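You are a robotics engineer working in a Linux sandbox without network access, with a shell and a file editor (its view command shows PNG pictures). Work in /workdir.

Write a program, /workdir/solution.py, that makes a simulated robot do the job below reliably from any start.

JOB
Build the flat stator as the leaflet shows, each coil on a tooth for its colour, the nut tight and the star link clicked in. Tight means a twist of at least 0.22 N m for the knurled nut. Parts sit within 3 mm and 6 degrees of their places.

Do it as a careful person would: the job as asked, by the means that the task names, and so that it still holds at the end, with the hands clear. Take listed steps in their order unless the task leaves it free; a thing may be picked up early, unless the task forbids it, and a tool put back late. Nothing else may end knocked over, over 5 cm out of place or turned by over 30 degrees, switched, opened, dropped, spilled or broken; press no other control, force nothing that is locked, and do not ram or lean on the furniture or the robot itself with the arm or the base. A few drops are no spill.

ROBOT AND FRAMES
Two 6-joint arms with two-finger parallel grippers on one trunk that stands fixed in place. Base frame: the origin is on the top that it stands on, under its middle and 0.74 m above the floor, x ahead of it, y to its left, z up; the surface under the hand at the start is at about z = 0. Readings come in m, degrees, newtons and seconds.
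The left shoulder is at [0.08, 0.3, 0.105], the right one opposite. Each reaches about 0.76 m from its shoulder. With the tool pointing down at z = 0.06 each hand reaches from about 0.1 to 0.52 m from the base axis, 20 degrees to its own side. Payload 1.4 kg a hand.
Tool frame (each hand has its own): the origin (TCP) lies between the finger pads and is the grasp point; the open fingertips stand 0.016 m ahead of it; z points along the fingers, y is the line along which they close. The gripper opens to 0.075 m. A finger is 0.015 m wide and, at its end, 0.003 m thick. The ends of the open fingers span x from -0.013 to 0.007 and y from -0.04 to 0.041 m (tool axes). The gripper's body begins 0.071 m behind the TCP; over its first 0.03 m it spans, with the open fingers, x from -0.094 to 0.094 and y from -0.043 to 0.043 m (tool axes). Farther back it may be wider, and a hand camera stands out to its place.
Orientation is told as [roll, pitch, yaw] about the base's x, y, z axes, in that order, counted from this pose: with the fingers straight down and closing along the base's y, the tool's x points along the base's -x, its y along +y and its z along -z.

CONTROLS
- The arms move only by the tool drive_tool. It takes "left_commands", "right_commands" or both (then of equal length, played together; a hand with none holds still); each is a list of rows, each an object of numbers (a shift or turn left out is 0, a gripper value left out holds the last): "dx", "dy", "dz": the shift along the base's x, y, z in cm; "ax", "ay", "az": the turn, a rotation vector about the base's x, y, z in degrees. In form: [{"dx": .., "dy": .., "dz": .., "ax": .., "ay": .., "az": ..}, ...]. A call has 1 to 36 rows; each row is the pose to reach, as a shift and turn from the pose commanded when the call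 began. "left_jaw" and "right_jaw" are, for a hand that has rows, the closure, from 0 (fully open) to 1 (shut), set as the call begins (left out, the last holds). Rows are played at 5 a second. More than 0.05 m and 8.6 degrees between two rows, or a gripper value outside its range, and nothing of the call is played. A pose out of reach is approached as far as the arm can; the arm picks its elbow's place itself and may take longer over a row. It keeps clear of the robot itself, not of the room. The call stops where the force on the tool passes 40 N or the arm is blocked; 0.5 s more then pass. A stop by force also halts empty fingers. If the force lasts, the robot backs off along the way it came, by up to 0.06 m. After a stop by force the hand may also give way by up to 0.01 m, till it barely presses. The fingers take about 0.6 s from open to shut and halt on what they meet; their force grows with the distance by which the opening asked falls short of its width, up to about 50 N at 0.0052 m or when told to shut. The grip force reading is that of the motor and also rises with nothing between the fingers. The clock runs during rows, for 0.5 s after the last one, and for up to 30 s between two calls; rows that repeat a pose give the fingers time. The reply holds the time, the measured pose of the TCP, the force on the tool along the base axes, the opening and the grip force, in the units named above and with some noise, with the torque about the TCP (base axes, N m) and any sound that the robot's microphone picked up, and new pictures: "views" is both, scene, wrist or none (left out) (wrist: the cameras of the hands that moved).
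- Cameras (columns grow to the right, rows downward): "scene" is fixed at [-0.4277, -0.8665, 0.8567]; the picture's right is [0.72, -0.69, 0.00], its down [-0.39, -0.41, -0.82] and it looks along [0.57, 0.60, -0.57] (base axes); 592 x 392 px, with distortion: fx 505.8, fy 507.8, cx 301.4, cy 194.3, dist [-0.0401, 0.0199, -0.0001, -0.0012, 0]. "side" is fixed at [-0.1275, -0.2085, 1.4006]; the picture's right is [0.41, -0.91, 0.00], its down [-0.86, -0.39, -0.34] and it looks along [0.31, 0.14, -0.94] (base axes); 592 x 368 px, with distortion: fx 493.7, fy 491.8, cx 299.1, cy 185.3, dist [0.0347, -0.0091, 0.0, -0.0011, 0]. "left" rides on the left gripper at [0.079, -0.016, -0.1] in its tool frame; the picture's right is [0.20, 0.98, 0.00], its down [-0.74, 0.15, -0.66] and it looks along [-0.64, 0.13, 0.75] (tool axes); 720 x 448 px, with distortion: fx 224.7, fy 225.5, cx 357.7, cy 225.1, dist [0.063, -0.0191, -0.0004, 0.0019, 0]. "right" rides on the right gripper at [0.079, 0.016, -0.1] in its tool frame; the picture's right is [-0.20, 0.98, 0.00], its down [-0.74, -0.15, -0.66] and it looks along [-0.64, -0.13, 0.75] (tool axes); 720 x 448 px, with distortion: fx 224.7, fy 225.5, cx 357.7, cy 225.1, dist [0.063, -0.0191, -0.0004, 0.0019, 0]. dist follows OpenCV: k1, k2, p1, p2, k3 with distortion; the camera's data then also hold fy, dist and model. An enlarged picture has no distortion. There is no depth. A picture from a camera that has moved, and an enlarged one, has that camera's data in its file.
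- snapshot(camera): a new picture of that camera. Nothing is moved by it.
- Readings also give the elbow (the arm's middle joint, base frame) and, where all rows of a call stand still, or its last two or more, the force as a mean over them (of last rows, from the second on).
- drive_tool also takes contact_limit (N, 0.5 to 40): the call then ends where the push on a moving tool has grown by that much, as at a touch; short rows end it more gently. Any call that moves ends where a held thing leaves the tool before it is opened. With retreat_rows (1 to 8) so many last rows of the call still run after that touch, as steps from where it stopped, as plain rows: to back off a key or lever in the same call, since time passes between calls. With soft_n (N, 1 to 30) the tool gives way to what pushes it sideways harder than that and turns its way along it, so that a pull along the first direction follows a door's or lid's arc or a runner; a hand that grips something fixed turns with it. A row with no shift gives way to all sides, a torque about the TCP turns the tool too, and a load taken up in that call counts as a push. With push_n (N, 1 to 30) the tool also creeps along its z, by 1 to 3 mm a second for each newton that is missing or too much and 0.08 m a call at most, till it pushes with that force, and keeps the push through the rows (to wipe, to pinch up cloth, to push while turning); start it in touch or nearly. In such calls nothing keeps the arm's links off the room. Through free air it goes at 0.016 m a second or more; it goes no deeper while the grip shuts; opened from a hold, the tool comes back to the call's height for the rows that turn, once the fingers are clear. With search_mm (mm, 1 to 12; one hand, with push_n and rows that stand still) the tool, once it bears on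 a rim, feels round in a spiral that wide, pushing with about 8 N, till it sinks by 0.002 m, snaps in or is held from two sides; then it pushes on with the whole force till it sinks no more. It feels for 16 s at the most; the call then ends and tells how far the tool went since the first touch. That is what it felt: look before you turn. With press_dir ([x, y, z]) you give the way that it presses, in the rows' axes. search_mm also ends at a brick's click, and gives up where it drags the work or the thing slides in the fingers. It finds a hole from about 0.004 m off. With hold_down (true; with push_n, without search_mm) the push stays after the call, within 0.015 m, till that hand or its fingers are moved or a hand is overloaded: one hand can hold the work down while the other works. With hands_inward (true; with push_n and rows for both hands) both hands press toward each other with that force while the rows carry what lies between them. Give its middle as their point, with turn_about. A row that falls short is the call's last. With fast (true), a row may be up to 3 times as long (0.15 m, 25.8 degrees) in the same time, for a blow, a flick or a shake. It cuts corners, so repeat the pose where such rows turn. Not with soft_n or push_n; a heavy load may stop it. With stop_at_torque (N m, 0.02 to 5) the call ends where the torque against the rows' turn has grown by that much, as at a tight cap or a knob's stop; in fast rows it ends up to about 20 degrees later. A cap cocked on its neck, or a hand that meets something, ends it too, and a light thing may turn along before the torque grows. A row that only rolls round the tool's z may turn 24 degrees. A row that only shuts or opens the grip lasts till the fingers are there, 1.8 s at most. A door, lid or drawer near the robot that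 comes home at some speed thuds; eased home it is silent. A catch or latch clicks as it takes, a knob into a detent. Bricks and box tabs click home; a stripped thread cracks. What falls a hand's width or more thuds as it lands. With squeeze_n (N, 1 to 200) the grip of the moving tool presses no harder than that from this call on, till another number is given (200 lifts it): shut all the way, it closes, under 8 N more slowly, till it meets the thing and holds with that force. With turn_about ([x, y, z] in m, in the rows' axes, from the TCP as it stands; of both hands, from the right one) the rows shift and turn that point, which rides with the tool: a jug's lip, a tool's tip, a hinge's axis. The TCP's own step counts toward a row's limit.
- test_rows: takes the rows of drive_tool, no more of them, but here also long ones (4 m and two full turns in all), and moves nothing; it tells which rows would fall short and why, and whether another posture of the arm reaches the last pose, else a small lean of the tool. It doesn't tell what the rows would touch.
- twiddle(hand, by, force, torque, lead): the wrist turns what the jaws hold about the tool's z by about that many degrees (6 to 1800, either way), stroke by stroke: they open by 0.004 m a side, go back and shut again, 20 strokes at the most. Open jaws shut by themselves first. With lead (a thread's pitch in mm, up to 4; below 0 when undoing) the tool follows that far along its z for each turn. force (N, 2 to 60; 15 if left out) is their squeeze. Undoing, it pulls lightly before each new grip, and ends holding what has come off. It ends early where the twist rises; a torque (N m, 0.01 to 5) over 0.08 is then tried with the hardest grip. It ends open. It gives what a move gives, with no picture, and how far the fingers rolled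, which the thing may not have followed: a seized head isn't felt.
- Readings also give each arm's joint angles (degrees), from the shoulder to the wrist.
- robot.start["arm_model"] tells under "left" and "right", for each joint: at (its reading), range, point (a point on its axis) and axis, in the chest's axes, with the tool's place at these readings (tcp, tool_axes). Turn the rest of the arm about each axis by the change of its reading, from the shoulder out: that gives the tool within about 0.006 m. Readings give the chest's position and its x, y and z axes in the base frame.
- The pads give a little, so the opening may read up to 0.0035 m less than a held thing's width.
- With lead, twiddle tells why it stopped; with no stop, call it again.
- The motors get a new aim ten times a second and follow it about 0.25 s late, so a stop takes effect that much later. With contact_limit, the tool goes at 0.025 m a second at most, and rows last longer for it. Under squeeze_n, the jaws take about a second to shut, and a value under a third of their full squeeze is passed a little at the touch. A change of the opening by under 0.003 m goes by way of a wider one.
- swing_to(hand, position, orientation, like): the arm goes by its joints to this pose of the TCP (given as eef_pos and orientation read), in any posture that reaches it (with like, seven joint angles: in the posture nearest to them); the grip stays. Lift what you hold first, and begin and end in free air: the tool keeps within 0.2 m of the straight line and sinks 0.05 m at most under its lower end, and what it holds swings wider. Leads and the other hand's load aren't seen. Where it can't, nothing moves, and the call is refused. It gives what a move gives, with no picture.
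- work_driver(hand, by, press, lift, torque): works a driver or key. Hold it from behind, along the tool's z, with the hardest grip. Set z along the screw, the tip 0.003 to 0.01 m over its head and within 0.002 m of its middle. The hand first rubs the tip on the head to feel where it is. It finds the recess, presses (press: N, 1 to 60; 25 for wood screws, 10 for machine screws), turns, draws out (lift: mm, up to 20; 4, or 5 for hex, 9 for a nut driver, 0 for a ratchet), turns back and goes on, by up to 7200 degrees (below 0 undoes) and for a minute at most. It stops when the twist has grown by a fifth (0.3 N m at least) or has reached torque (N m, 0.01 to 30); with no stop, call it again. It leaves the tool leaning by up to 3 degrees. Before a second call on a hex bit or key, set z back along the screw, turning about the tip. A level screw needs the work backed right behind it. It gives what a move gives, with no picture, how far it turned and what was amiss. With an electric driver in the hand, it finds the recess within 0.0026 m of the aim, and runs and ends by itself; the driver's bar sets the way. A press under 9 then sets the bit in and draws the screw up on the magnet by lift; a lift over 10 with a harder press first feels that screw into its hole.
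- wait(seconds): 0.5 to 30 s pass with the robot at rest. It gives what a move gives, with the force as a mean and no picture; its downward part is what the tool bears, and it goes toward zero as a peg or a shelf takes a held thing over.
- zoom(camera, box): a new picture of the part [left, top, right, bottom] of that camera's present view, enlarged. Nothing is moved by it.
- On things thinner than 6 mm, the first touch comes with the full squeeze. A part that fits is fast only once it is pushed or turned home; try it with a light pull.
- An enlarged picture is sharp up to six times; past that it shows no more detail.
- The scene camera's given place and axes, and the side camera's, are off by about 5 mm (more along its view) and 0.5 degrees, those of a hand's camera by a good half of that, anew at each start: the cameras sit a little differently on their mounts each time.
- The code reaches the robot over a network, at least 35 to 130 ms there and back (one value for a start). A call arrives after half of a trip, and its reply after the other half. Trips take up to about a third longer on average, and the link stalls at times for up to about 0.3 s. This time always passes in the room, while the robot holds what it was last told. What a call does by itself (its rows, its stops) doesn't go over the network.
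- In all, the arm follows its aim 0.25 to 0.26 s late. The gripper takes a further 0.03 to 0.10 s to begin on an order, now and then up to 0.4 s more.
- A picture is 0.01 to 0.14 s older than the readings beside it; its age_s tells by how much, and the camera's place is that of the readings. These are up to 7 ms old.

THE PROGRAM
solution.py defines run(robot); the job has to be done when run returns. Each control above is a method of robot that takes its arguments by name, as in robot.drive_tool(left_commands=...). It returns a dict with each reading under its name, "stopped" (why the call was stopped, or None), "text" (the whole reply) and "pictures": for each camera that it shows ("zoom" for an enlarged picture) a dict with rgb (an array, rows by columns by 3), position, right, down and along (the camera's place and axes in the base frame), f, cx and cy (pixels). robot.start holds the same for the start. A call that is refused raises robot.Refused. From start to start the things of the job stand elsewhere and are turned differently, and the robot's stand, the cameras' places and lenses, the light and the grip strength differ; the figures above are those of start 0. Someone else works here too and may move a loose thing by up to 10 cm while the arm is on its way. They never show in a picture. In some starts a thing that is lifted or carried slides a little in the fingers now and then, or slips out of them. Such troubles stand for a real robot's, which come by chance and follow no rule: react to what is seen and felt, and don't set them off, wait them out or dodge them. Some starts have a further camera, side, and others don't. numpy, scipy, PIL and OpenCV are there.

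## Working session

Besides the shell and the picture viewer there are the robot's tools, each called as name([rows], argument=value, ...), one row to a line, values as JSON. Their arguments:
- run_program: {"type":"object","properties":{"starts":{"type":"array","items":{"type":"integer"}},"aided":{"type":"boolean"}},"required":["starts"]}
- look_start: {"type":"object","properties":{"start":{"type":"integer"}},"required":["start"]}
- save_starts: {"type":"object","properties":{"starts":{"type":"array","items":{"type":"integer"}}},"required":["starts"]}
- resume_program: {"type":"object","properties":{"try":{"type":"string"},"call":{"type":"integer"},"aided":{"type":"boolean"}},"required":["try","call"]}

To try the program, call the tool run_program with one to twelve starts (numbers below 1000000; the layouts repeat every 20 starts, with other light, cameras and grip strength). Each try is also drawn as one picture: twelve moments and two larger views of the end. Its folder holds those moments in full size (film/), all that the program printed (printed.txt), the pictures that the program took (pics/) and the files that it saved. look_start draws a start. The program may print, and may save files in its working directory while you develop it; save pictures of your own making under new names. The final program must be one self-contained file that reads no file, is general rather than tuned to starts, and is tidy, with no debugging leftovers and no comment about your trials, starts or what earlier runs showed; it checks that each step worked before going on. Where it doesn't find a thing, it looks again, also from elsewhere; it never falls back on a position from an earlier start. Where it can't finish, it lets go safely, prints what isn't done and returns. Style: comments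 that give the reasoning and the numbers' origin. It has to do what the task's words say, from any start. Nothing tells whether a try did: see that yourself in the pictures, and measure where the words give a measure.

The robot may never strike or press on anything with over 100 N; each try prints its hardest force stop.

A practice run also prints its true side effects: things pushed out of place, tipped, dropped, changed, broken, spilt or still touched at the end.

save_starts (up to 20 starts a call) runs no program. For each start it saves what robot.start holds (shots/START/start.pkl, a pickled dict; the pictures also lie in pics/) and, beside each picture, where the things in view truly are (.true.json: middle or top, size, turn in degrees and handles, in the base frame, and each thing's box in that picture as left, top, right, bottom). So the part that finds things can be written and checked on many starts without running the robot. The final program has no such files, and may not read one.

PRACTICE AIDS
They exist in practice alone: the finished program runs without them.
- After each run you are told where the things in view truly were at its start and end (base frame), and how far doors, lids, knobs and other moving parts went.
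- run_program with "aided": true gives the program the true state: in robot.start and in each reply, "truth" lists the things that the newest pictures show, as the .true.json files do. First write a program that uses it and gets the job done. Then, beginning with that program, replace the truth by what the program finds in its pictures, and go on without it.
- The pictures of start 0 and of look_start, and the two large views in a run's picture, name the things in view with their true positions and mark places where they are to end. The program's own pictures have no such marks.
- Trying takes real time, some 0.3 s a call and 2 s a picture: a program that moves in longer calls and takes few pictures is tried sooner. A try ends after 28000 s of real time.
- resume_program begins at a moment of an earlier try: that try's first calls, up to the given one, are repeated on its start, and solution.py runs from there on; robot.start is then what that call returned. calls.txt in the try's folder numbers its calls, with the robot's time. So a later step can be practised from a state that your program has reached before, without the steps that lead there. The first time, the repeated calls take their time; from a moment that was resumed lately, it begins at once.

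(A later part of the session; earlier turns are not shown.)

```bash
cd /workdir && cat src/d_vision.py src/e_room.py
```

```text
# --------------------------------------------------------------- pictures

class Picture:
    """A picture without lens distortion. Poses handed to it are in the camera's frame."""

    def __init__(self, data, gains=(1, 1, 1)):
        rgb = np.ascontiguousarray(data["rgb"])
        self.f, self.centre = data["f"], np.array([data["cx"], data["cy"]]) - 0.5
        if data.get("dist") is not None:
            plain = np.array([[self.f, 0, self.centre[0]], [0, self.f, self.centre[1]], [0, 0, 1]])
            lens = plain.copy()
            lens[1, 1] = data["fy"]
            maps = cv2.initUndistortRectifyMap(lens, np.asarray(data["dist"], float), None, plain,
                                               rgb.shape[1::-1], cv2.CV_32FC1)
            rgb = cv2.remap(rgb, *maps, cv2.INTER_LINEAR, borderMode=cv2.BORDER_REPLICATE)
        self.rgb = rgb.astype(np.float32) * np.float32(gains)
        self.size = np.array(rgb.shape[1::-1])
        axes = Rotation.from_matrix(np.column_stack([data["right"], data["down"], data["along"]]))
        self.place = pose(data["position"], axes.as_matrix())

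    def pixels(self, points):
        return self.centre + self.f * points[..., :2] / np.maximum(points[..., 2:], 1e-3)

    def shows(self, pixels, border=3):
        return ((pixels >= border) & (pixels <= self.size - 1 - border)).all(axis=-1)

    def colours(self, pixels):
        pixels = pixels.astype(np.float32)
        return cv2.remap(self.rgb, pixels[..., 0], pixels[..., 1], cv2.INTER_LINEAR,
                         borderMode=cv2.BORDER_REPLICATE)


def hidden(points, lumps):
    """Which points have one of the lumps between them and the camera."""
    out = np.zeros(len(points), bool)
    for planes in lumps:
        slope = points @ planes[:, :3].T
        slope[slope == 0] = 1e-12
        cut = -planes[:, 3] / slope
        enter = np.where(slope < 0, cut, 0).max(axis=1, initial=0)
        leave = np.where(slope > 0, cut, 1).min(axis=1, initial=0.999)
        out |= enter < leave
    return out


def edges_in_view(picture, shape, frame, blockers):
    """Numbers of the shape's edge points that the picture should show."""
    rows, eye = shape.rows, inv(frame)[:3, 3]
    sight = eye - rows[:, :3]
    sight /= np.linalg.norm(sight, axis=1, keepdims=True)
    points = carry(frame, rows[:, :3])
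    facing = ((sight * rows[:, 6:9]).sum(1) > 0.12) & ((sight * rows[:, 9:12]).sum(1) > 0.05)
    chosen = np.flatnonzero(facing & (points[:, 2] > 0.02) & picture.shows(picture.pixels(points)))
    return chosen[~hidden(points[chosen], placed(shape.lumps, frame) + list(blockers))]


def edge_geometry(picture, rows, frame):
    """Pixels, outward normals in the picture, and how far a step of the pose moves each along its normal."""
    points = carry(frame, rows[:, :3])
    pixels = picture.pixels(points)
    along = picture.pixels(points + rows[:, 3:6] @ frame[:3, :3].T * 1e-4) - pixels
    along /= np.linalg.norm(along, axis=1, keepdims=True) + 1e-12
    normals = np.column_stack([-along[:, 1], along[:, 0]])
    depth = points[:, 2:]
    pull = np.hstack([normals, -(normals * points[:, :2]).sum(1, keepdims=True) / depth]) * picture.f / depth
    pull = pull @ frame[:3, :3]
    return pixels, normals, np.hstack([pull, np.cross(rows[:, :3], pull)])


EDGE_MIN = 1.2      # grey levels a pixel; the grain gives about a third of this


def nearest_edges(picture, pixels, normals, keys, reach):
    """Offset (pixels) and strength of the best edge near each point; strength 0 where there is none."""
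    across = np.arange(-reach - 3, reach + 4)[None, :, None] * normals[:, None]
    along = normals[:, None, ::-1] * [1, -1]
    colours = sum(picture.colours(pixels[:, None] + across + along * s) for s in (-2, -1, 0, 1, 2)) / 5
    level = (colours * keys[:, None, :3]).sum(axis=2)
    fall = (2 * (level[:, 1:-3] - level[:, 3:-1]) + level[:, :-4] - level[:, 4:]) / 8
    before, here, after = fall[:, :-2], fall[:, 1:-1], fall[:, 2:]
    coloured = (keys[:, 3:] == 0) | (level[:, :-6] > 4)
    peaks = np.where((here >= before) & (here > after) & (here > EDGE_MIN) & coloured, here, 0)
    steps = np.arange(-reach, reach + 1)
    best = np.arange(len(pixels)), np.argmax(np.sqrt(peaks) * np.exp(-0.7 * (steps / reach) ** 2), axis=1)
    curve = np.minimum(before[best] - 2 * here[best] + after[best], -1e-6)
    return steps[best[1]] + np.clip(0.5 * (before[best] - after[best]) / curve, -1, 1), peaks[best]


def nudged(frame, step):
    """The pose after a step of six numbers in its own axes."""
    return frame @ pose(step[:3], rot_of(step[3:]))


def own_gap(a, b):
    return gap(np.eye(4), inv(a) @ b)


def spread(shift_mm, height_mm, tilt_deg, turn_deg):
    """How far a pose may be off, in the thing's own axes."""
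    return np.array([shift_mm * MM, shift_mm * MM, height_mm * MM, tilt_deg * DEG, tilt_deg * DEG, turn_deg * DEG])


def fit_shape(picture, shape, frame, doubt, reach, blockers=(), expected=None):
    """Pull a pose onto the edges in the picture, looking at first `reach` pixels to each side.

    `doubt` ties it loosely to the expected pose. The result tells the pose, the
    share of the edge points in view that were found, their number, and how well
    each way of moving is pinned (the inverse of the covariance).
    """
    expected = frame if expected is None else expected
    tie = np.diag(doubt ** -2.0)
    reaches = [3, 2, 2]
    while reaches[0] < reach:
        reaches.insert(0, min(math.ceil(reaches[0] * 1.5), math.ceil(reach)))
    for span in reaches[:1] + reaches:
        rows = shape.rows[edges_in_view(picture, shape, frame, blockers)]
        if len(rows) < 12:
            return SimpleNamespace(pose=frame, share=0.0, found=0, firmness=np.zeros((6, 6)))
        pixels, normals, slopes = edge_geometry(picture, rows, frame)
        offsets, strengths = nearest_edges(picture, pixels, normals, rows[:, 12:], span)
        # Neighbouring points err together, so all of them count as 40 at the most.
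        trust = np.minimum(strengths / 5, 1) * min(1, 40 / len(rows))
        scale, step = max(0.4, span / 5), np.zeros(6)
        for _ in range(4):
            weights = trust / (scale ** 2 + (offsets - slopes @ step) ** 2)
            firmness = slopes.T @ (slopes * weights[:, None])
            step = np.linalg.solve(firmness + tie, slopes.T @ (weights * offsets) + tie @ own_gap(frame, expected))
        frame = nudged(frame, step)
    slack = max(1.0, shape.roughness * picture.f / frame[2, 3])
    found = (strengths > 0) & (abs(offsets - slopes @ step) < slack)
    return SimpleNamespace(pose=frame, share=float(found.mean()), found=int(found.sum()), firmness=firmness)


def slide_shape(picture, shape, frame, reach, blockers=()):
    """The pose slid across the picture, by up to `reach` pixels, to where its edges meet most; and their score."""
    rows = shape.rows[edges_in_view(picture, shape, frame, blockers)]
    if len(rows) < 12:
        return frame, 0.0
    rows = rows[::math.ceil(len(rows) / 200)]
    pixels, normals, _ = edge_geometry(picture, rows, frame)
    stride = max(1.0, reach / 16)
    line = np.arange(-16, 17) * stride
    line = line[abs(line) <= reach]
    shifts = np.stack(np.meshgrid(line, line), axis=-1).reshape(-1, 2)
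    middle, across = pixels[:, None] + shifts, normals[:, None] * (1 + stride)
    fall = ((picture.colours(middle - across) - picture.colours(middle + across)) * rows[:, None, 12:15]).sum(2)
    scores = np.clip(fall, -10, 25).mean(axis=0)
    shift = shifts[np.argmax(scores)]
    middle = pixels.mean(axis=0) - picture.centre
    rays = [np.append(p, picture.f) / math.hypot(*p, picture.f) for p in (middle, middle + shift)]
    return pose(rot=rot_of(np.cross(*rays))) @ frame, float(scores.max())


# ------------------------------------------------------------ keeping clear
# The arm is a cloud of balls (x, y, z, radius), the room a list of convex lumps.

HUB = np.radians([0, 3, 8, -11, 0, 0])      # tool down, 0.24 m from the arm's foot and 0.14 m up
OWN_MARGIN = 0.009      # the robot will not bring a hand nearer than this to its own arm


def beads(start, end, radius, count):
    return np.column_stack([np.linspace(start, end, count), np.full(count, radius)])


def rolled(frame, balls):
    return np.column_stack([carry(frame, balls[:, :3]), balls[:, 3]])


@functools.lru_cache(maxsize=None)
def hand_balls(side, width_mm):
    """Fingers, rails, motor and the camera on its stalk, in the tool's frame."""
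    balls, table = [], np.array(FINGER[::-1], float)
    for z in (15, 10, 3, -4, -11, -20, -31, -43, -55, -70):
        x0, x1, thick = (np.interp(z, table[:, 0], column) for column in table.T[1:])
        r, count = thick / 2, math.ceil((x1 - x0) / max(thick * 0.8, 7)) + 1
        for y in (width_mm / 2 + r, -width_mm / 2 - r):
            balls.append(beads([x0 + r, y, z], [x1 - r, y, z], r, count))
    balls += [beads([x, -30, -86], [x, 30, -86], 18, 4) for x in (-78, -52, -26, -2)]
    balls.append(beads([-44, 0, -110], [-44, 0, -175], 35, 3))
    eye = camera_mount(side)[:3, 3] / MM
    balls += [beads([-10, eye[1], -115], eye + [0, 0, -12], 10, 7), beads(eye, eye + [10, 0, -12], 17, 2)]
    return np.vstack(balls) * MM


def arm_balls(side, joints, hand):
    """Balls of the hand with its wrist, of the forearm, and of the upper arm with its shoulder."""
    tool, points, axes = chain(side, joints)
    wrist = beads(points[4] - axes[4] * 0.035, points[4] - axes[4] * 0.065, 0.037, 2)
    shoulder = beads(points[1] - axes[1] * 0.018, points[1] + axes[1] * 0.018, 0.04, 2)
    span = points[3] - points[2]
    kink = points[2] + 0.2 * (span + np.cross(span, axes[2]))
    return (np.vstack([rolled(tool, hand), wrist]),
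            np.vstack([beads(points[2], kink, 0.055, 2), beads(kink, points[3], 0.042, 6)]),
            np.vstack([shoulder, beads(points[1], points[2], 0.035, 7)]))


def ball_gap(some, others):
    return float((cdist(some[:, :3], others[:, :3]) - some[:, 3:] - others[:, 3]).min())


def block(outline, z0, z1, margin=0.0):
    """An upright prism as a lump (sizes in mm), grown by a margin."""
    return lump(np.vstack([at_height(outline, z0), at_height(outline, z1)]) * MM) - [0, 0, 0, margin * MM]


class Space:
    """What one arm has to keep clear of."""

    def __init__(self, side, lumps, other_arm):
        self.side, self.other_arm = side, other_arm[other_arm[:, 3] > 0.005] + [0, 0, 0, 0.02]
        self.planes = np.vstack(lumps)
        self.firsts = np.cumsum([0] + [len(planes) for planes in lumps[:-1]])

    def distances(self, points):
        beyond = points @ self.planes[:, :3].T + self.planes[:, 3]
        return np.maximum.reduceat(beyond, self.firsts, axis=1).min(axis=1)

    def clearance(self, joints, hand):
        front, fore, upper = arm_balls(self.side, joints, hand)
        balls = np.vstack([front, fore])
        return min(float((self.distances(balls[:, :3]) - balls[:, 3]).min()),
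                   ball_gap(front, upper) - OWN_MARGIN, ball_gap(balls, self.other_arm))

    def passable(self, stops, hand, slope):
        """A way must keep 15 mm clear, except that it may close in on tight ends at this slope."""
        way = joint_steps(self.side, stops, 0.012, 6 * DEG)
        places = np.array([forward(self.side, joints)[:3, 3] for joints in way])
        need = np.full(len(way), 0.015)
        for end in (0, -1):
            ramp = np.linalg.norm(places - places[end], axis=1) * slope
            need = np.minimum(need, self.clearance(way[end], hand) - 0.002 + ramp)
        coarse_first = sorted(range(len(way)), key=lambda i: (i + 2) % 4)
        return all(self.clearance(way[i], hand) >= need[i] for i in coarse_first)

    def route(self, start, goal, hand):
        """The shortest clear way that draws up or back from both ends; failing that, one by random stops."""
        dice = np.random.default_rng(0)

        def retreats(joints):
            hub = np.concatenate([joints[:1], HUB[1:5], joints[5:]])
            above = [inverse(self.side, raised(forward(self.side, joints), up)) for up in (0.03, 0.06)]
            above = [stop for stop in above if joint_room(stop) > 4 * DEG]
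            return ([[]] + [[stop] for stop in above] + [[stop, hub] for stop in above[:1]]
                    + [[joints + share * (hub - joints)] for share in (0.3, 0.6, 1.0)])

        def stray(joints):
            near = joints + dice.uniform() * (HUB - joints) * [0, 1, 1, 1, 1, 0]
            near += dice.normal(size=6) * np.radians([20, 12, 12, 12, 10, 30])
            return np.clip(near, JOINT_LOW + 5 * DEG, JOINT_HIGH - 5 * DEG)

        def length(stops):
            return np.linalg.norm(np.diff(stops, axis=0), axis=1).sum()

        outs, ins = retreats(start), retreats(goal)
        plain = sorted(([start, *out, *back[::-1], goal] for out in outs for back in ins), key=length)
        detours = sorted(([start, *outs[i % 2], stray(start), stray(goal), *ins[i // 2 % 2], goal] for i in range(150)),
                         key=length)
        for ways, slope in ((plain, 1 / 8), (plain, 1 / 30), (detours, 1 / 30)):
            for stops in ways:
                if self.passable(stops, hand, slope):
                    return stops
        return None
```

```bash
cd /workdir && cat src/f_arm.py src/g_plan.py
```

```text
# ------------------------------------------------------------------ an arm

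OPEN = 0.075
EMPTY = 0.002       # shut jaws that read less than this hold nothing


class Setback(Exception):
    """A step did not work. The job looks again and goes on from what it finds."""


class Arm:
    """Works in true poses: the joints' offsets, once measured, stand between these and the robot's."""

    def __init__(self, robot, side):
        self.robot, self.side = robot, side
        self.offsets, self.mount = np.zeros(6), camera_mount(side)
        self.load, self.held = None, None       # the part in the fingers, and its pose in the tool's frame
        self.sounds = ""
        self.note(robot.start)
        self.command = self.reading

    def note(self, reply):
        own = {key.split("_", 1)[1]: value for key, value in reply.items() if key.startswith(self.side + "_")}
        turn = Rotation.from_euler("xyz", own["orientation"], degrees=True).as_matrix()
        self.reading = pose(own["eef_pos"], turn @ TOOL_DOWN)
        self.angles = joints_of(self.side, own["joint angles"])
        self.width, self.force, self.torque = own["width"], np.array(own["force"]), np.array(own["ft_torque"])
        self.text = reply.get("text", "")
        self.sounds += str(reply.get("heard") or "")

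    @property
    def joints(self):
        return self.angles + self.offsets

    @property
    def tool(self):
        # The pose is read more finely than the angles, so these only give the correction.
        return self.reading @ inv(forward(self.side, self.angles)) @ forward(self.side, self.joints)

    @property
    def aim(self):
        """Where the tool would be if nothing held it back."""
        return self.command @ inv(self.reading) @ self.tool

    @property
    def camera(self):
        return self.tool @ self.mount

    def posture(self, tool, spare=0.0):
        """True joint angles for a pose, if every joint has this much of its range to spare."""
        joints = inverse(self.side, tool)
        return joints if self.room(joints) > spare else None

    def room(self, joints):
        return -math.inf if joints is None else min(joint_room(joints), joint_room(joints - self.offsets))

    def balls(self):
        balls = hand_balls(self.side, round(self.width / MM))
        return balls if self.load is None else np.vstack([balls, rolled(self.held, self.load.kind.balls)])

    def rows(self, orders, unwind=False):
        steps = [gap(self.command, order) * np.repeat([100, 1 / DEG], 3) for order in orders]
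        for last, step in zip(steps, steps[1:]):
            if unwind and norm(step[3:] - last[3:]) > 180:      # count on past half a turn
                step[3:] *= 1 - 360 / norm(step[3:])
        return {self.side + "_commands": [dict(zip(("dx", "dy", "dz", "ax", "ay", "az"), step.tolist())) for step in steps]}

    def may_pass(self, stops):
        """The robot keeps away from its own body by rules of its own, so it is asked."""
        way = joint_steps(self.side, stops, 0.03, 8 * DEG)[:0:-1]
        orders = [forward(self.side, joints - self.offsets) for joints in way[::len(way) // 36 + 1][::-1]]
        return "fall short" not in self.robot.test_rows(**self.rows(orders, unwind=True))["text"]

    def play(self, orders, width=None, **options):
        """Drive through poses as the robot counts them. False if it stopped on the way."""
        if width is not None:
            options[self.side + "_jaw"] = float(np.clip(1 - width / OPEN, 0, 1))
        for first in range(0, len(orders), 36):
            some = orders[first:first + 36]
            reply = self.robot.drive_tool(**self.rows(some), **options)
            self.note(reply)
            if reply["stopped"] or "out of reach" in self.text or "now the measured" in self.text:
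                self.command = self.reading
                return False
            self.command = some[-1]
        return True

    def travel(self, stops):
        """Through free air by the joints. Each stop's row is doubled, or the lagging arm would cut the corner."""
        way = []
        for leg in zip(stops, stops[1:]):
            way += joint_steps(self.side, leg, 0.03, 8 * DEG)[1:] + [leg[1]]
        if not self.play([forward(self.side, joints - self.offsets) for joints in way]):
            raise Setback(f"the {self.side} arm was stopped on its way")

    def follow(self, path, width=None, **options):
        """Along true poses, one a row."""
        way = [self.posture(tool) for tool in path]
        if any(joints is None for joints in way):
            raise Setback(f"the {self.side} arm does not reach that far")
        return self.play([forward(self.side, joints - self.offsets) for joints in way], width, **options)

    def glide(self, goal, pace=0.008, width=None, **options):
        """In a straight line, `pace` metres a row."""
        start = self.aim
        step = gap(start, goal)
        count = int(max(norm(step[:3]) / pace, norm(step[3:]) / (6 * DEG))) + 1
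        return self.follow([moved(start, step * (i + 1) / count) for i in range(count)], width, **options)

    def rise(self, height, pace=0.008, **options):
        return self.glide(raised(self.aim, height), pace, **options)

    def jaws(self, width, **options):
        self.play([self.command], width, **options)


# ------------------------------------------------------- parts and planning

LIFT = 0.034        # clears every loose thing: the gloves, the highest, stand 26 mm
PAD = np.array([-3.0, 0, 12.0]) * MM        # middle of the part of the finger that grips, in the tool's frame


def grips_for(sides, tip_height, pitches, leans, middle=(0, 0)):
    """Ways to hold a part. `sides` are (yaw of the tool, width there); the fingertips end at tip_height (mm).

    A pitch turns the hand about its closing line, so the pads stay flat on the
    part. A lean tips that line; the part then rights itself in the fingers,
    which only does for fetching it from far out.
    """
    grips = []
    for (yaw, width), pitch, lean in itertools.product(sides, pitches, leans):
        rot = Rotation.from_euler("yxz", [pitch, lean, yaw], degrees=True).as_matrix() @ TOOL_DOWN
        tips = finger_points(width * MM, FINGER[:2])
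        higher_tip = max(((tips * [1, s, 1]) @ rot[2]).min() for s in (1, -1))
        tool = pose([*(np.multiply(middle, MM) - (rot @ PAD)[:2]), tip_height * MM - higher_tip], rot)
        grips.append(SimpleNamespace(tool=tool, width=width * MM, pitch=pitch, square=not (lean or any(middle)),
                                     cost=(pitch / 20) ** 2 + abs(lean) / 2 + 8 * any(middle)))
    return grips


def make_kind(name, shape, tiers, grips, seat_pitches):
    """`tiers` are the (outline, top) of the prisms that enclose the part, the widest first."""
    outline, height = tiers[0][0], tiers[-1][1] * MM
    corners = at_height(shrunk(outline, 2), 2)
    balls = np.vstack([beads(a, b, 2, math.ceil(norm(b - a) / 12) + 1)[1:]
                       for a, b in zip(corners, np.roll(corners, 1, axis=0))]) * MM
    return SimpleNamespace(name=name, shape=shape, balls=balls, height=height, round=len(outline) > 4,
                           radius=np.linalg.norm(outline, axis=1).max() * MM,
                           bulk=[block(tier, 0, top, 1) for tier, top in tiers], grips=grips,
                           seat_grips=[grip for grip in grips if grip.pitch in seat_pitches and grip.square])


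def make_kinds():
    kinds, pitches, leans, round_yaws = {}, (0, -10, 10, -20, 20, -30, 30, -38), (0, -10, 10), range(0, 360, 20)
    # A coil's only parallel sides are its two ends, so the fingers close along its x.
    # Where there is no room for that, they pinch one of its walls.
    grips = grips_for([(yaw, COIL.outer - COIL.inner) for yaw in (90, -90)], 11, pitches, leans)
    wall = COIL.outer - COIL.hole_outer
    for yaw, middle in ((90, (14.2, 0)), (20, (-2.1, 13.5)), (-20, (-2.1, -13.5))):
        grips += grips_for([(yaw, wall), (yaw + 180, wall)], 12.5, (-15, -30), leans, middle)
    outline = trapezium(COIL.inner, COIL.outer, COIL.half_inner, COIL.half_outer)
    for colour in COIL_KEYS:
        kinds[colour] = make_kind(colour + " coil", coil_shape(colour), [(outline, COIL.height)], grips, (0, -10, -20))
    grips = grips_for([(yaw, 2 * DISC.hub) for yaw in round_yaws], 5, (0, -15, 15, -30), (0,))
    tiers = [(circle(DISC.radius, 16), DISC.thickness), (circle(DISC.hub, 8), DISC.height)]
    kinds["disc"] = make_kind("clamp disc", disc_shape(), tiers, grips, (0, -15))
    grips = grips_for([(yaw, 2 * NUT.radius) for yaw in round_yaws], 3, (0, -15, 15, -30), (0,))
    kinds["nut"] = make_kind("knurled nut", nut_shape(), [(circle(NUT.radius, 12), NUT.height)], grips, (0,))
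    sides = [(yaw, 2 * (LINK.half_x if yaw % 180 else LINK.half_y)) for yaw in (0, 90, 180, 270)]
    outline = trapezium(-LINK.half_x, LINK.half_x, LINK.half_y, LINK.half_y)
    kinds["link"] = make_kind("star link", link_shape(), [(outline, LINK.height)],
                              grips_for(sides, 11, pitches, leans), (0,))
    return kinds


KINDS = make_kinds()
LEAFLET = SimpleNamespace(half=210, top=265, top_back=150, foot_back=193)       # an A3 sheet, 30 degrees from upright
BENCH = trapezium(-413, 387, 600, 600)      # from the stud; walls stand at its far and its left edge
FLOOR = np.array([[0, 0, 1.0, 0]])
MAST = lump(np.vstack([at_height(circle(36, 8), 80), at_height(circle(36, 8, (-120, 0)), 700)]) * MM)
FOOT_BULK = [block(circle(40, 12), 0, 100, 3), block(trapezium(-36, 36, 100, 100), 0, 47)]      # an arm's base and plate
ROBOT_BULK = [block(circle(52, 12), 0, 100, 8), MAST] + [
    planes for foot in ARM_FOOT.values() for planes in placed(FOOT_BULK, flat(*foot[:2]))]
CORE_BULK = [block(trapezium(CORE.plate_near, CORE.plate_far, CORE.plate_half, CORE.plate_half), 0, 7, 1),
             block(circle(79, 16), 0, CORE.rim_top, 1), block(circle(72, 16), 0, 37, 1),
             block(trapezium(-55, 62, 77, 73), 0, CORE.rim_top),        # the four posts that hold the core
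             block(trapezium(-105, -75, 30, 30), 0, CORE.socket_top, 1), block(circle(7, 8), 0, CORE.stud_top, 1)]
WALLS = [np.array([[-1.0, 0, 0, (BENCH[2, 0] - 15) * MM]]), np.array([[0, -1.0, 0, (BENCH[2, 1] - 15) * MM]])]


def leaflet_bulk(half_mm, margin):
    side = [(0, 0), (LEAFLET.top_back, LEAFLET.top), (LEAFLET.foot_back, 0)]
    return lump(np.array([[x, y, z] for x, z in side for y in (-half_mm, half_mm)]) * MM) - [0, 0, 0, margin]


class Part:
    def __init__(self, kind, frame):
        self.kind, self.pose = kind, frame
        self.seat = None        # its place on the core, once it is built in
        self.tried, self.barred = [], []        # moves that ended in a setback, and those that the robot won't make


class Bench:
    """What is known of the bench, and the choice of arm, grip and way."""

    def __init__(self, arms):
        self.arms, self.parts, self.missing = arms, [], []
        self.core, self.leaflet = None, None

    def other(self, arm):
        return self.arms[1 - self.arms.index(arm)]

    def lose(self, part):
        self.parts.remove(part)
        self.missing.append(part)

    def lumps(self, without=None):
        lumps = list(ROBOT_BULK)
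        if self.core is not None:
            lumps += placed(CORE_BULK + WALLS, self.core)
        if self.leaflet is not None:
            lumps += placed([leaflet_bulk(LEAFLET.half, 0.008)], self.leaflet)
        elif self.core is not None:     # until it is found, as near behind the core's plate as it could stand
            lumps += placed([leaflet_bulk(320, 0.0)], self.core @ flat(CORE.plate_far * MM + 0.01, 0))
        for part in self.parts:
            if part is not without and all(arm.load is not part for arm in self.arms):
                lumps += placed(part.kind.bulk, part.pose)
        return lumps

    def space(self, arm, without=None, floor=-0.002, parked=False):
        other = self.other(arm)
        joints = self.parking(other) if parked else other.joints
        return Space(arm.side, self.lumps(without) + [FLOOR - [0, 0, 0, floor]],
                     np.vstack(arm_balls(other.side, joints, other.balls())))

    def parking(self, arm):
        """Drawn in and swung outward, as far as the wall lets it."""
        space = Space(arm.side, self.lumps(), np.array([[0, 0, 9.0, 0.01]]))
        for swing in (50, 35, 20, 5):
            joints = HUB + [math.copysign(swing * DEG, ARM_FOOT[arm.side][1]), 0, 0, 0, 0, 0]
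            balls = np.vstack(arm_balls(arm.side, joints, arm.balls())[:2])
            if (space.distances(balls[:, :3]) - balls[:, 3]).min() > 0.04:
                break
        return joints

    def route(self, arm, joints):
        """A way through free air. It keeps above anything loose, which someone may have moved."""
        return self.space(arm, floor=0.026).route(arm.joints, joints, arm.balls())

    def go(self, arm, joints):
        stops = self.route(arm, joints)
        if stops is None:
            raise Setback(f"no clear way for the {arm.side} arm")
        arm.travel(stops)

    def park(self, arm):
        joints = self.parking(arm)
        if abs(joints - arm.joints).max() > 5 * DEG:
            self.go(arm, joints)

    def reach(self, arm, tool):
        joints = arm.posture(tool)
        if joints is None:
            raise Setback(f"the {arm.side} arm does not reach that far")
        self.park(self.other(arm))
        self.go(arm, joints)

    @staticmethod
    def strain(arm, space, frame, grip, lifts):
        """How awkward it is to hold a part at these heights over a pose; infinite if it can't be done."""
        tool, hand = frame @ grip.tool, hand_balls(arm.side, round(grip.width / MM) + 12)
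        way = [inverse(arm.side, raised(tool, lift)) for lift in lifts]
        room = min(arm.room(joints) for joints in way)
        if room < 3 * DEG:
            return math.inf
        clear = min(space.clearance(joints, hand) for joints in way)
        return math.inf if clear < 0 else grip.cost + 2 * max(0, 1 - room / (12 * DEG)) + 4 * max(0, 1 - clear / 0.006)

    def free_spots(self, part, arms):
        """Places to set a part down between two grips, the handiest for these arms first."""
        spots = np.array([[x, y, 0.003] for x in np.arange(0.08, 0.5, 0.02) for y in np.arange(-0.4, 0.4, 0.02)])
        free = self.space(arms[0], part, floor=-1).distances(spots) - part.kind.radius
        ways = cdist(spots, [part.pose[:3, 3], self.core[:3, 3]]).sum(axis=1)
        spans = cdist(spots[:, :2], [ARM_FOOT[arm.side][:2] for arm in arms])
        costs = np.maximum(0, abs(spans - 0.32) - 0.08).sum(axis=1) + 0.1 * ways - 2 * np.minimum(free, 0.03)
        chosen = []
        for i in np.argsort(costs):
            if len(chosen) < 6 and free[i] > 0.008 and all(norm(spots[i] - spot) > 0.05 for spot in chosen):
                chosen.append(spots[i])
        return chosen

    def resting_place(self, arm):
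        """Where to put the held part down, however it lies in the fingers."""
        grip, space = SimpleNamespace(tool=inv(arm.held), width=arm.width, cost=0), self.space(arm, parked=True)
        spots = [flat(spot[0], spot[1], 0, yaw * DEG)
                 for spot in self.free_spots(arm.load, [arm]) for yaw in range(0, 360, 30)]
        if not spots:
            raise Setback("there is no room on the bench")
        return min(spots, key=lambda spot: self.strain(arm, space, spot, grip, (0, LIFT)))

    def plan(self, part, seats, seating_arms):
        """The next move for a part: straight to one of its seats, or to a free spot for a better grip."""
        spaces = {arm: self.space(arm, part, parked=True) for arm in self.arms}

        def on_bench(arm, grip, frame):
            return self.strain(arm, spaces[arm], frame, grip, (0, LIFT))

        def at_seat(arm, grip, seat):
            # The room's lumps are too coarse for the last 15 mm, where the fingers dip in between the parts.
            return self.strain(arm, spaces[arm], self.core @ seat.pose, grip, (0.015, seat.entry + 0.012))

        def possible(moves):
            return sorted((move for move in moves if move.cost < math.inf), key=lambda move: move.cost)

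        def mistrust(arm, grip):
            tried, barred = (sum(move.arm is arm and move.grip is grip for move in moves)
                             for moves in (part.tried, part.barred))
            return math.inf if barred else 2 * tried ** 2

        picks = possible(Move(on_bench(arm, grip, part.pose) + mistrust(arm, grip), arm, grip, None, None)
                         for arm in self.arms for grip in part.kind.grips)
        puts = possible(Move(at_seat(arm, grip, seat), arm, grip, seat, None)
                        for arm in seating_arms for grip in part.kind.seat_grips for seat in seats)
        moves = possible(put._replace(cost=pick.cost + put.cost) for pick in picks for put in puts
                         if pick.arm is put.arm and pick.grip is put.grip)[:1]
        for first, second in itertools.product(self.arms, seating_arms):
            firsts = [pick for pick in picks if pick.arm is first][:8]
            seconds = list({id(put.grip): put for put in puts[::-1] if put.arm is second}.values())
            if not firsts or not seconds:
                continue
            least = firsts[0].cost + firsts[0].grip.cost + min(put.cost for put in seconds) + REGRIP_COST
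            for spot, yaw in itertools.product(self.free_spots(part, (first, second)), range(0, 360, 30)):
                if moves and moves[0].cost <= least + 0.5:
                    break
                frame = flat(spot[0], spot[1], 0, yaw * DEG)
                downs = possible(pick._replace(cost=pick.cost + on_bench(first, pick.grip, frame)) for pick in firsts)
                if downs:
                    up = min(put.cost + on_bench(second, put.grip, frame) for put in seconds)
                    moves = possible(moves + [downs[0]._replace(cost=downs[0].cost + up + REGRIP_COST, spot=frame)])[:1]
        return moves[0] if moves else None


Move = collections.namedtuple("Move", "cost arm grip seat spot")
REGRIP_COST = 6     # as much as pitching the hand by 35 degrees at both ends of a move
```

```bash
cd /workdir && cat src/h_eyes.py src/i_survey.py
```

```text
# ----------------------------------------------------------------- looking
# Only the hands' cameras are used: they err together with the hands, so what
# they measure close by is right for the hand, wherever its joints think it is.

HAND_GREY = np.array([48.0, 48.0, 44.0])        # pictures are balanced so that the gripper's body has this colour
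TINTS = {       # log(red / green) and log(blue / green), which shade leaves alone
    "bench": (-0.17, -0.22), "grey": (0.0, -0.09), "red": (0.98, -0.18), "yellow": (0.18, -1.16),
    "blue": (-0.47, 0.56), "link": (-0.53, -0.54), "disc": (0.13, -0.45), "nut": (0.27, -0.95),
    "copper": (0.55, -0.6)}
SOUGHT_TINTS = {"red": ["red"], "blue": ["blue"], "link": ["link"], "yellow": ["yellow", "nut"],
                "disc": ["disc"], "nut": ["yellow", "nut"]}
SCATTER = np.array([0.7, 0.7, 0.9, 0.5, 0.5, 0.15])     # of new beginnings of a fit, as shares of the doubt


def tint_numbers(rgb):
    logs = np.log(cv2.GaussianBlur(rgb, (0, 0), 0.8) + 2)
    tints = (logs[..., [0, 2]] - logs[..., 1:2]).reshape(-1, 2)
    return cdist(tints, list(TINTS.values())).argmin(axis=1).reshape(rgb.shape[:2])


def tinted(numbers, names):
    return np.isin(numbers, [list(TINTS).index(name) for name in names])


def level(frame):
    return flat(*frame[:3, 3], yaw_of(frame))


class Eyes:
    MAP_CELL = 0.002
    MAP = np.stack(np.meshgrid(np.arange(-0.1, 0.8, MAP_CELL), np.arange(-0.8, 0.8, MAP_CELL), 0.0), axis=-1)[:, :, 0]

    def __init__(self, robot, bench):
        self.robot, self.bench = robot, bench
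        self.lenses = {arm: robot.start["pictures"][arm.side] for arm in bench.arms}
        self.gains = {arm: HAND_GREY / np.median(lens["rgb"][370:440, 320:400].reshape(-1, 3), axis=0)
                      for arm, lens in self.lenses.items()}
        self.core_shape = core_shape()
        self.mounts = {arm: (arm.mount, spread(3, 3, 0.25, 0.25)) for arm in bench.arms}
        self.sightings, self.last_core = [], {}
        self.bare = np.zeros(self.MAP.shape[:2], bool)      # where the bench itself has been seen

    def zoom(self, arm, points, margin):
        """An enlarged picture of some points, with this much room (m) round them."""
        lens, points = self.lenses[arm], carry(inv(arm.camera), points)
        depth = np.maximum(points[:, 2:], 0.03)
        size = np.array(lens["rgb"].shape[1::-1])
        pixels = np.clip([lens["cx"], lens["cy"]] + lens["f"] * points[:, :2] / depth, 0, size)
        extent = np.ptp(pixels, axis=0) + 2 * margin * lens["f"] / depth.mean()
        half = size / 2 * np.clip((extent / size).max(), 1 / 6, 0.7)
        middle = np.clip((pixels.min(axis=0) + pixels.max(axis=0)) / 2, half, size - half)
        reply = self.robot.zoom(camera=arm.side, box=[int(v) for v in (*(middle - half), *(middle + half))])
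        return Picture(reply["pictures"]["zoom"], self.gains[arm])

    def blockers(self, arm, sought):
        """What may hide a part (or, given None, the core), in the camera's frame."""
        lumps = placed(hand_lumps(round(arm.width / MM)), arm.tool)
        core = self.last_core.get(arm, self.bench.core)
        if sought is not None:
            lumps += placed(self.core_shape.lumps, core)
        for part in self.bench.parts:
            if part is not sought and (part is arm.load or part.seat):
                lumps += placed(part.kind.shape.lumps, arm.tool @ arm.held if part is arm.load else core @ part.seat.pose)
        return placed(lumps, inv(arm.camera))

    def match(self, arm, picture, shape, guesses, doubt, blockers):
        """The best fit of a shape, from guesses at its pose in the base frame. A poor one is begun anew nearby."""
        frames = [inv(arm.camera) @ guess for guess in guesses]
        scale = picture.f / max(frames[0][2, 3], 0.03)
        reach, dice = 2 * doubt[0] * scale, np.random.default_rng(0)
        if len(frames) > 1:
            frames = sorted(frames, key=lambda frame: -slide_shape(picture, shape, frame, reach, blockers)[1])[:3]
        fits = []
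        for attempt in range(7):
            guess = frames[attempt % len(frames)]
            start = guess if attempt < len(frames) else nudged(guess, dice.normal(size=6) * doubt * SCATTER)
            if doubt[0] > 1.5 * MM:
                start, _ = slide_shape(picture, shape, start, reach, blockers)
            fits.append(fit_shape(picture, shape, start, doubt, np.clip(min(reach, 3 * MM * scale), 4, 30), blockers, guess))
            if fits[-1].share > 0.82:
                break
        fit = max(fits, key=lambda fit: fit.share)
        trace_fit(shape, fit, blockers)
        fit.seen, fit.pose = fit.pose, arm.camera @ fit.pose
        return fit

    def see_fingers(self, arm):
        """Measure how the camera sits on its mount: the fingertips' place in the tool's frame is known."""
        shape = fingertip_shape(arm.width)
        picture = self.zoom(arm, carry(arm.tool, shape.rows[:, :3]), 0.015)
        given = inv(camera_mount(arm.side))
        slid, _ = slide_shape(picture, shape, given, 45)
        fit = fit_shape(picture, shape, pose(slid[:3, 3], given[:3, :3]), spread(3, 3, 0.15, 0.15), 20, (), given)
        trace_fit(shape, fit, ())
        if fit.share > 0.75:
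            arm.mount = inv(fit.pose)
            self.mounts[arm] = arm.mount, spread(0.7, 0.7, 0.25, 0.25)
        return fit.share > 0.75

    def see_core(self, arm, doubt=spread(3, 3, 0.5, 0.5), guess=None):
        """The core's pose as this arm now sees it, or None. Sightings from new postures are kept."""
        guess = self.bench.core if guess is None else guess
        outline = np.vstack([at_height(circle(CORE.rim_out, 12), CORE.rim_top), [CORE.block_near, 0, CORE.socket_top]])
        picture = self.zoom(arm, carry(guess, outline * MM), 2 * doubt[0])
        turns = (0,) if doubt[5] < 2 * DEG else (-5, 0, 5)
        fit = self.match(arm, picture, self.core_shape, [guess @ flat(0, 0, 0, turn * DEG) for turn in turns],
                         doubt, self.blockers(arm, None))
        if fit.share < 0.6 or fit.found < 50:
            return None
        if all(abs(seen.angles - arm.angles).max() > 12 * DEG for seen in self.sightings if seen.side == arm.side):
            # The joints' free play blurs each sighting by about 0.7 mm and 0.15 degrees.
            blur = np.linalg.inv(fit.firmness + np.eye(6)) + np.diag(spread(0.7, 0.7, 0.15, 0.15) ** 2)
            self.sightings.append(SimpleNamespace(side=arm.side, angles=arm.angles, seen=fit.seen,
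                                                  fine=arm.reading @ inv(forward(arm.side, arm.angles)),
                                                  weights=np.linalg.inv(np.linalg.cholesky(blur))))
        self.last_core[arm] = fit.pose
        return fit.pose

    def calibrate(self):
        """The joint offsets, camera mounts and place of the core that explain all sightings of it best."""
        arms = self.bench.arms
        doubts = np.concatenate([np.append(np.full(6, 1.5 * DEG), self.mounts[arm][1]) for arm in arms]
                                + [[0.05, 0.05, 0.3 * DEG]])
        start = self.bench.core[:2, 3].copy()

        def unpack(units):
            values = units * doubts
            own = {arm.side: (row[:6], nudged(self.mounts[arm][0], row[6:]))
                   for arm, row in zip(arms, values[:24].reshape(2, 12))}
            return own, flat(*(start + values[24:26]), 0, values[26])

        def misfits(units):
            own, core = unpack(units)
            out = [units]
            for s in self.sightings:
                offsets, mount = own[s.side]
                out.append(s.weights @ own_gap(core, s.fine @ forward(s.side, s.angles + offsets) @ mount @ s.seen))
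            return np.concatenate(out)

        best = least_squares(misfits, np.zeros(len(doubts)), max_nfev=6)
        best = least_squares(misfits, best.x, loss="soft_l1", f_scale=3, max_nfev=4)
        own, self.bench.core = unpack(best.x)
        for arm in arms:
            arm.offsets, arm.mount = own[arm.side]
        trace("cal", len(self.sightings), np.std(best.fun), self.bench.core[:2, 3] / MM, [a.offsets / DEG for a in arms])

    def see_part(self, arm, part, guess, doubt, picture=None):
        """A part's pose near a guess, or None. If its turn is much in doubt, all turns are tried."""
        kind = part.kind
        picture = picture or self.zoom(arm, carry(guess, kind.shape.rows[:, :3]), 0.004 + 2 * doubt[0])
        turns = (0,) if kind.round or doubt[5] < 20 * DEG else range(0, 360, 12)
        fit = self.match(arm, picture, kind.shape, [guess @ flat(0, 0, 0, turn * DEG) for turn in turns],
                         doubt, self.blockers(arm, part))
        return fit.pose if fit.share > 0.6 and fit.found > 25 else None

    def map_tints(self, arm, heights):
        """One wide picture laid on level planes at these heights, as tint numbers; -1 where it shows nothing."""
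        picture = Picture(self.robot.snapshot(camera=arm.side)["pictures"][arm.side], self.gains[arm])
        numbers, maps = np.int16(tint_numbers(picture.rgb)), []
        for mirror in ([1, 1, 1], [1, -1, 1]):
            finger = picture.pixels(carry(inv(arm.mount), finger_points(arm.width, FINGER) * mirror))
            cv2.fillConvexPoly(numbers, cv2.convexHull(np.int32(finger)), -1)
        for height in heights:
            points = carry(inv(arm.camera), self.MAP + UP * height)
            pixels = picture.pixels(points)
            steep = arm.camera[2, 3] - height > 0.35 * np.linalg.norm(points, axis=2)
            columns, rows = np.clip(pixels.round(), 0, picture.size - 1).astype(int).transpose(2, 0, 1)
            maps.append(np.where(picture.shows(pixels) & steep, numbers[rows, columns], -1))
        return maps

    def spot_core(self, arm):
        """Find the core by its tan rim round a grey inside, and make sure of it in an enlarged picture."""
        numbers, = self.map_tints(arm, [CORE.rim_top * MM])
        radii = np.hypot(*np.mgrid[-50:51, -50:51]) * self.MAP_CELL / MM
        rim, inside = np.float32(abs(radii - CORE.rim_in - 3) < 5), np.float32(radii < CORE.rim_in - 8)
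        scores = (cv2.filter2D(np.float32(tinted(numbers, ["disc", "nut"])), -1, rim / rim.sum() - inside / inside.sum())
                  * cv2.filter2D(np.float32(tinted(numbers, ["grey", "bench"])), -1, inside / inside.sum()))
        for _ in range(3):
            place = self.MAP[np.unravel_index(scores.argmax(), scores.shape)]
            core = self.see_core(arm, spread(12, 20, 4, 4), flat(*place)) if scores.max() > 0.1 else None
            if core is not None:
                return flat(*core[:2, 3])
            scores[np.linalg.norm(self.MAP - place, axis=2) < 0.04] = 0
        return None

    def spot_leaflet(self):
        """Its foot is the one oblong of its size behind the core where no bench shows. Needs bench on three sides."""
        # Only large patches count as bench; there is some green in the leaflet's pictures, too.
        _, patches = cv2.connectedComponents(cv2.medianBlur(np.uint8(self.bare), 5))
        bare, cell = np.float32((patches > 0) & (np.bincount(patches.ravel())[patches] > 2000)), self.MAP_CELL / MM
        pivot = (self.bench.core[:2, 3] + [0.25, 0] - self.MAP[0, 0, :2]) / self.MAP_CELL
        along, across = np.meshgrid(np.arange(-60, 61) * cell + LEAFLET.foot_back / 2, np.arange(-115, 116) * cell)
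        near = (along > 0) & (along < 50)
        masks = [near & (abs(across) < LEAFLET.half), (along < 0) & (abs(across) < LEAFLET.half),
                 near & (across > LEAFLET.half), near & (across < -LEAFLET.half)]
        best, found = 0.0, None
        for yaw in np.arange(-15, 15.5, 1.0):
            turn = cv2.getRotationMatrix2D(tuple(pivot), yaw, 1.0)
            turn[:, 2] += 200 - pivot
            patch = cv2.warpAffine(bare, turn, (400, 400))
            inside, *sides = (cv2.filter2D(patch, -1, np.float32(mask / mask.sum()))[115:286, 140:261] for mask in masks)
            scores = np.where(np.min(sides, axis=0) > 0.3, sum(sides) - 10 * inside, 0)
            if scores.max() > best:
                row, column = np.unravel_index(scores.argmax(), scores.shape)
                best, found = scores.max(), flat(*(self.bench.core[:2, 3] + [0.25, 0]), 0, yaw * DEG) @ flat(
                    ((column - 60) * cell - LEAFLET.foot_back / 2) * MM, (row - 85) * cell * MM)
        return found

    def spot_parts(self, arm):
        """Look at each patch of a part's colour that isn't explained yet, and keep the parts that prove real."""
        bench = self.bench
        floor, numbers = self.map_tints(arm, [0.0, 0.012])
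        self.bare |= tinted(floor, ["bench"])
        leaflet = self.spot_leaflet()
        bench.leaflet = bench.leaflet if leaflet is None else leaflet
        prints = placed([leaflet_bulk(LEAFLET.half, 0.0)], inv(arm.camera) @ (
            bench.core @ flat(0.17, 0) if bench.leaflet is None else bench.leaflet))
        for name, tints in SOUGHT_TINTS.items():
            kind = KINDS[name]
            mask = cv2.morphologyEx(np.uint8(tinted(numbers, tints)), cv2.MORPH_CLOSE, np.ones((5, 5), np.uint8))
            _, _, stats, middles = cv2.connectedComponentsWithStats(mask)
            for area, middle in zip(stats[1:, cv2.CC_STAT_AREA], middles[1:]):
                place = self.MAP[0, 0] + [*(middle * self.MAP_CELL), 0]
                slack = 0.03 * norm(place - arm.camera[:3, 3])
                on_bench = carry(inv(bench.core), place)[:2] / MM
                if (not 0.6 < area * (self.MAP_CELL / kind.radius) ** 2 < 7
                        or (on_bench < BENCH[0]).any() or (on_bench > BENCH[2]).any()
                        or norm(on_bench + [10, 0]) < CORE.rim_out + 15
                        or hidden(carry(inv(arm.camera), [place + UP * 0.012]), prints)[0]
                        or any(norm(part.pose[:2, 3] - place[:2]) < part.kind.radius + slack for part in bench.parts)):
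                    continue
                part = Part(kind, flat(*place))
                seen = self.see_part(arm, part, part.pose, spread(8, 3, 1, 30))
                if seen is not None and abs(seen[2, 3]) < 0.015:
                    part.pose = self.grounded(arm, seen)
                    bench.parts.append(part)

    @staticmethod
    def grounded(arm, frame):
        """A pose slid along the line of sight until it stands on the bench."""
        eye = arm.camera[:3, 3]
        return flat(*(eye + (frame[:3, 3] - eye) * eye[2] / (eye[2] - frame[2, 3])), yaw_of(frame))


# --------------------------------------------------------------- surveying

FAR_VIEW = np.radians([0, -12, 4, -12, 0, 0])       # the camera, 0.3 m up, sees from 0.22 m off the arm's foot outward
NEAR_VIEW = np.radians([0, -17, 25, -8, 0, 0])      # here it sees down to the foot itself
STATIONS = [        # rounds of (posture, swing toward the middle of the bench in degrees)
    [(FAR_VIEW, 50), (FAR_VIEW, 20), (FAR_VIEW, -15), (NEAR_VIEW, -15), (NEAR_VIEW, 55)],
    [(NEAR_VIEW, -50), (NEAR_VIEW, 20), (NEAR_VIEW, 100), (FAR_VIEW, 65), (FAR_VIEW, 3), (FAR_VIEW, -40)]]


class Survey:
    """Moves the hands' cameras about to find things."""

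    def __init__(self, bench, eyes):
        self.bench, self.eyes = bench, eyes

    def stations(self, arm, stations):
        """Take the arm to each of these stations that it can reach."""
        for posture, swing in stations:
            joints = posture + [swing * DEG * -np.sign(ARM_FOOT[arm.side][1]), 0, 0, 0, 0, 0]
            if self.bench.space(arm).clearance(joints, arm.balls()) > 0.012:
                with contextlib.suppress(Setback):
                    self.bench.go(arm, joints)
                    yield

    def viewpoint(self, arm, point, turn, distance, leans=(0, 15, 30, 45)):
        """A clear pose with the point in the open part of the picture; `turn` is about the last joint's angle."""
        outward = point - ARM_FOOT[arm.side]
        sight = arm.mount[:3, 3] * [1, 0, 1] + distance * np.array([-math.sin(15 * DEG), 0, math.cos(15 * DEG)])
        space = self.bench.space(arm, floor=0.026, parked=True)
        for lean in leans:
            rot = (rot_z(math.atan2(outward[1], outward[0])) @ rot_of([0, -lean * DEG, 0])
                   @ rot_z(-turn * DEG) @ TOOL_DOWN)
            tool = pose(point - rot @ sight, rot)
            joints = arm.posture(tool, 4 * DEG)
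            if joints is not None and space.clearance(joints, arm.balls()) > 0.012:
                return tool
        return None

    def viewpoints(self, arm, point, turns, distance):
        """Take the arm to views of a point from several sides."""
        for turn in turns:
            tool = self.viewpoint(arm, point, turn, distance)
            if tool is not None:
                with contextlib.suppress(Setback):
                    self.bench.reach(arm, tool)
                    yield

    def find_core(self):
        """The core is the yardstick: flat on the bench and square to it, it shows each arm its joints' offsets."""
        bench, eyes = self.bench, self.eyes
        unsure = [arm for arm in bench.arms if not eyes.see_fingers(arm)]
        for arm in bench.arms:
            # Till the core tells where the walls are, the arms only swing inward.
            for _ in self.stations(arm, [(FAR_VIEW, 42), (FAR_VIEW, 22), (FAR_VIEW, 58), (NEAR_VIEW, 25), (NEAR_VIEW, 60)]):
                if arm in unsure and eyes.see_fingers(arm):
                    unsure.remove(arm)
                core = eyes.spot_core(arm)
                if core is not None:
                    bench.core = core
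                    eyes.calibrate()
                    break
            bench.go(arm, HUB)
        if bench.core is None:
            raise Setback("the core is nowhere to be seen")
        for arm in bench.arms:
            for _ in self.viewpoints(arm, bench.core[:3, 3] + UP * 0.025, (-90, -45, 0, 45, 90), 0.2):
                if eyes.see_core(arm, spread(8, 10, 2.5, 2.5)) is not None:
                    eyes.calibrate()

    def sweep(self, done):
        """Look over the bench with both arms, round by round, till done() holds."""
        for stations in STATIONS:
            for arm in self.bench.arms[::-1]:
                self.bench.park(self.bench.other(arm))
                for _ in self.stations(arm, stations):
                    self.eyes.spot_parts(arm)
            if done():
                return True
        return False

    def search(self, point, done):
        """Look round a point from several sides, the nearer arm first, till done() holds."""
        for arm in sorted(self.bench.arms, key=lambda arm: norm(point - ARM_FOOT[arm.side])):
            for _ in self.viewpoints(arm, point, (0, -70, 70), 0.26):
                self.eyes.spot_parts(arm)
                if done():
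                    return
```

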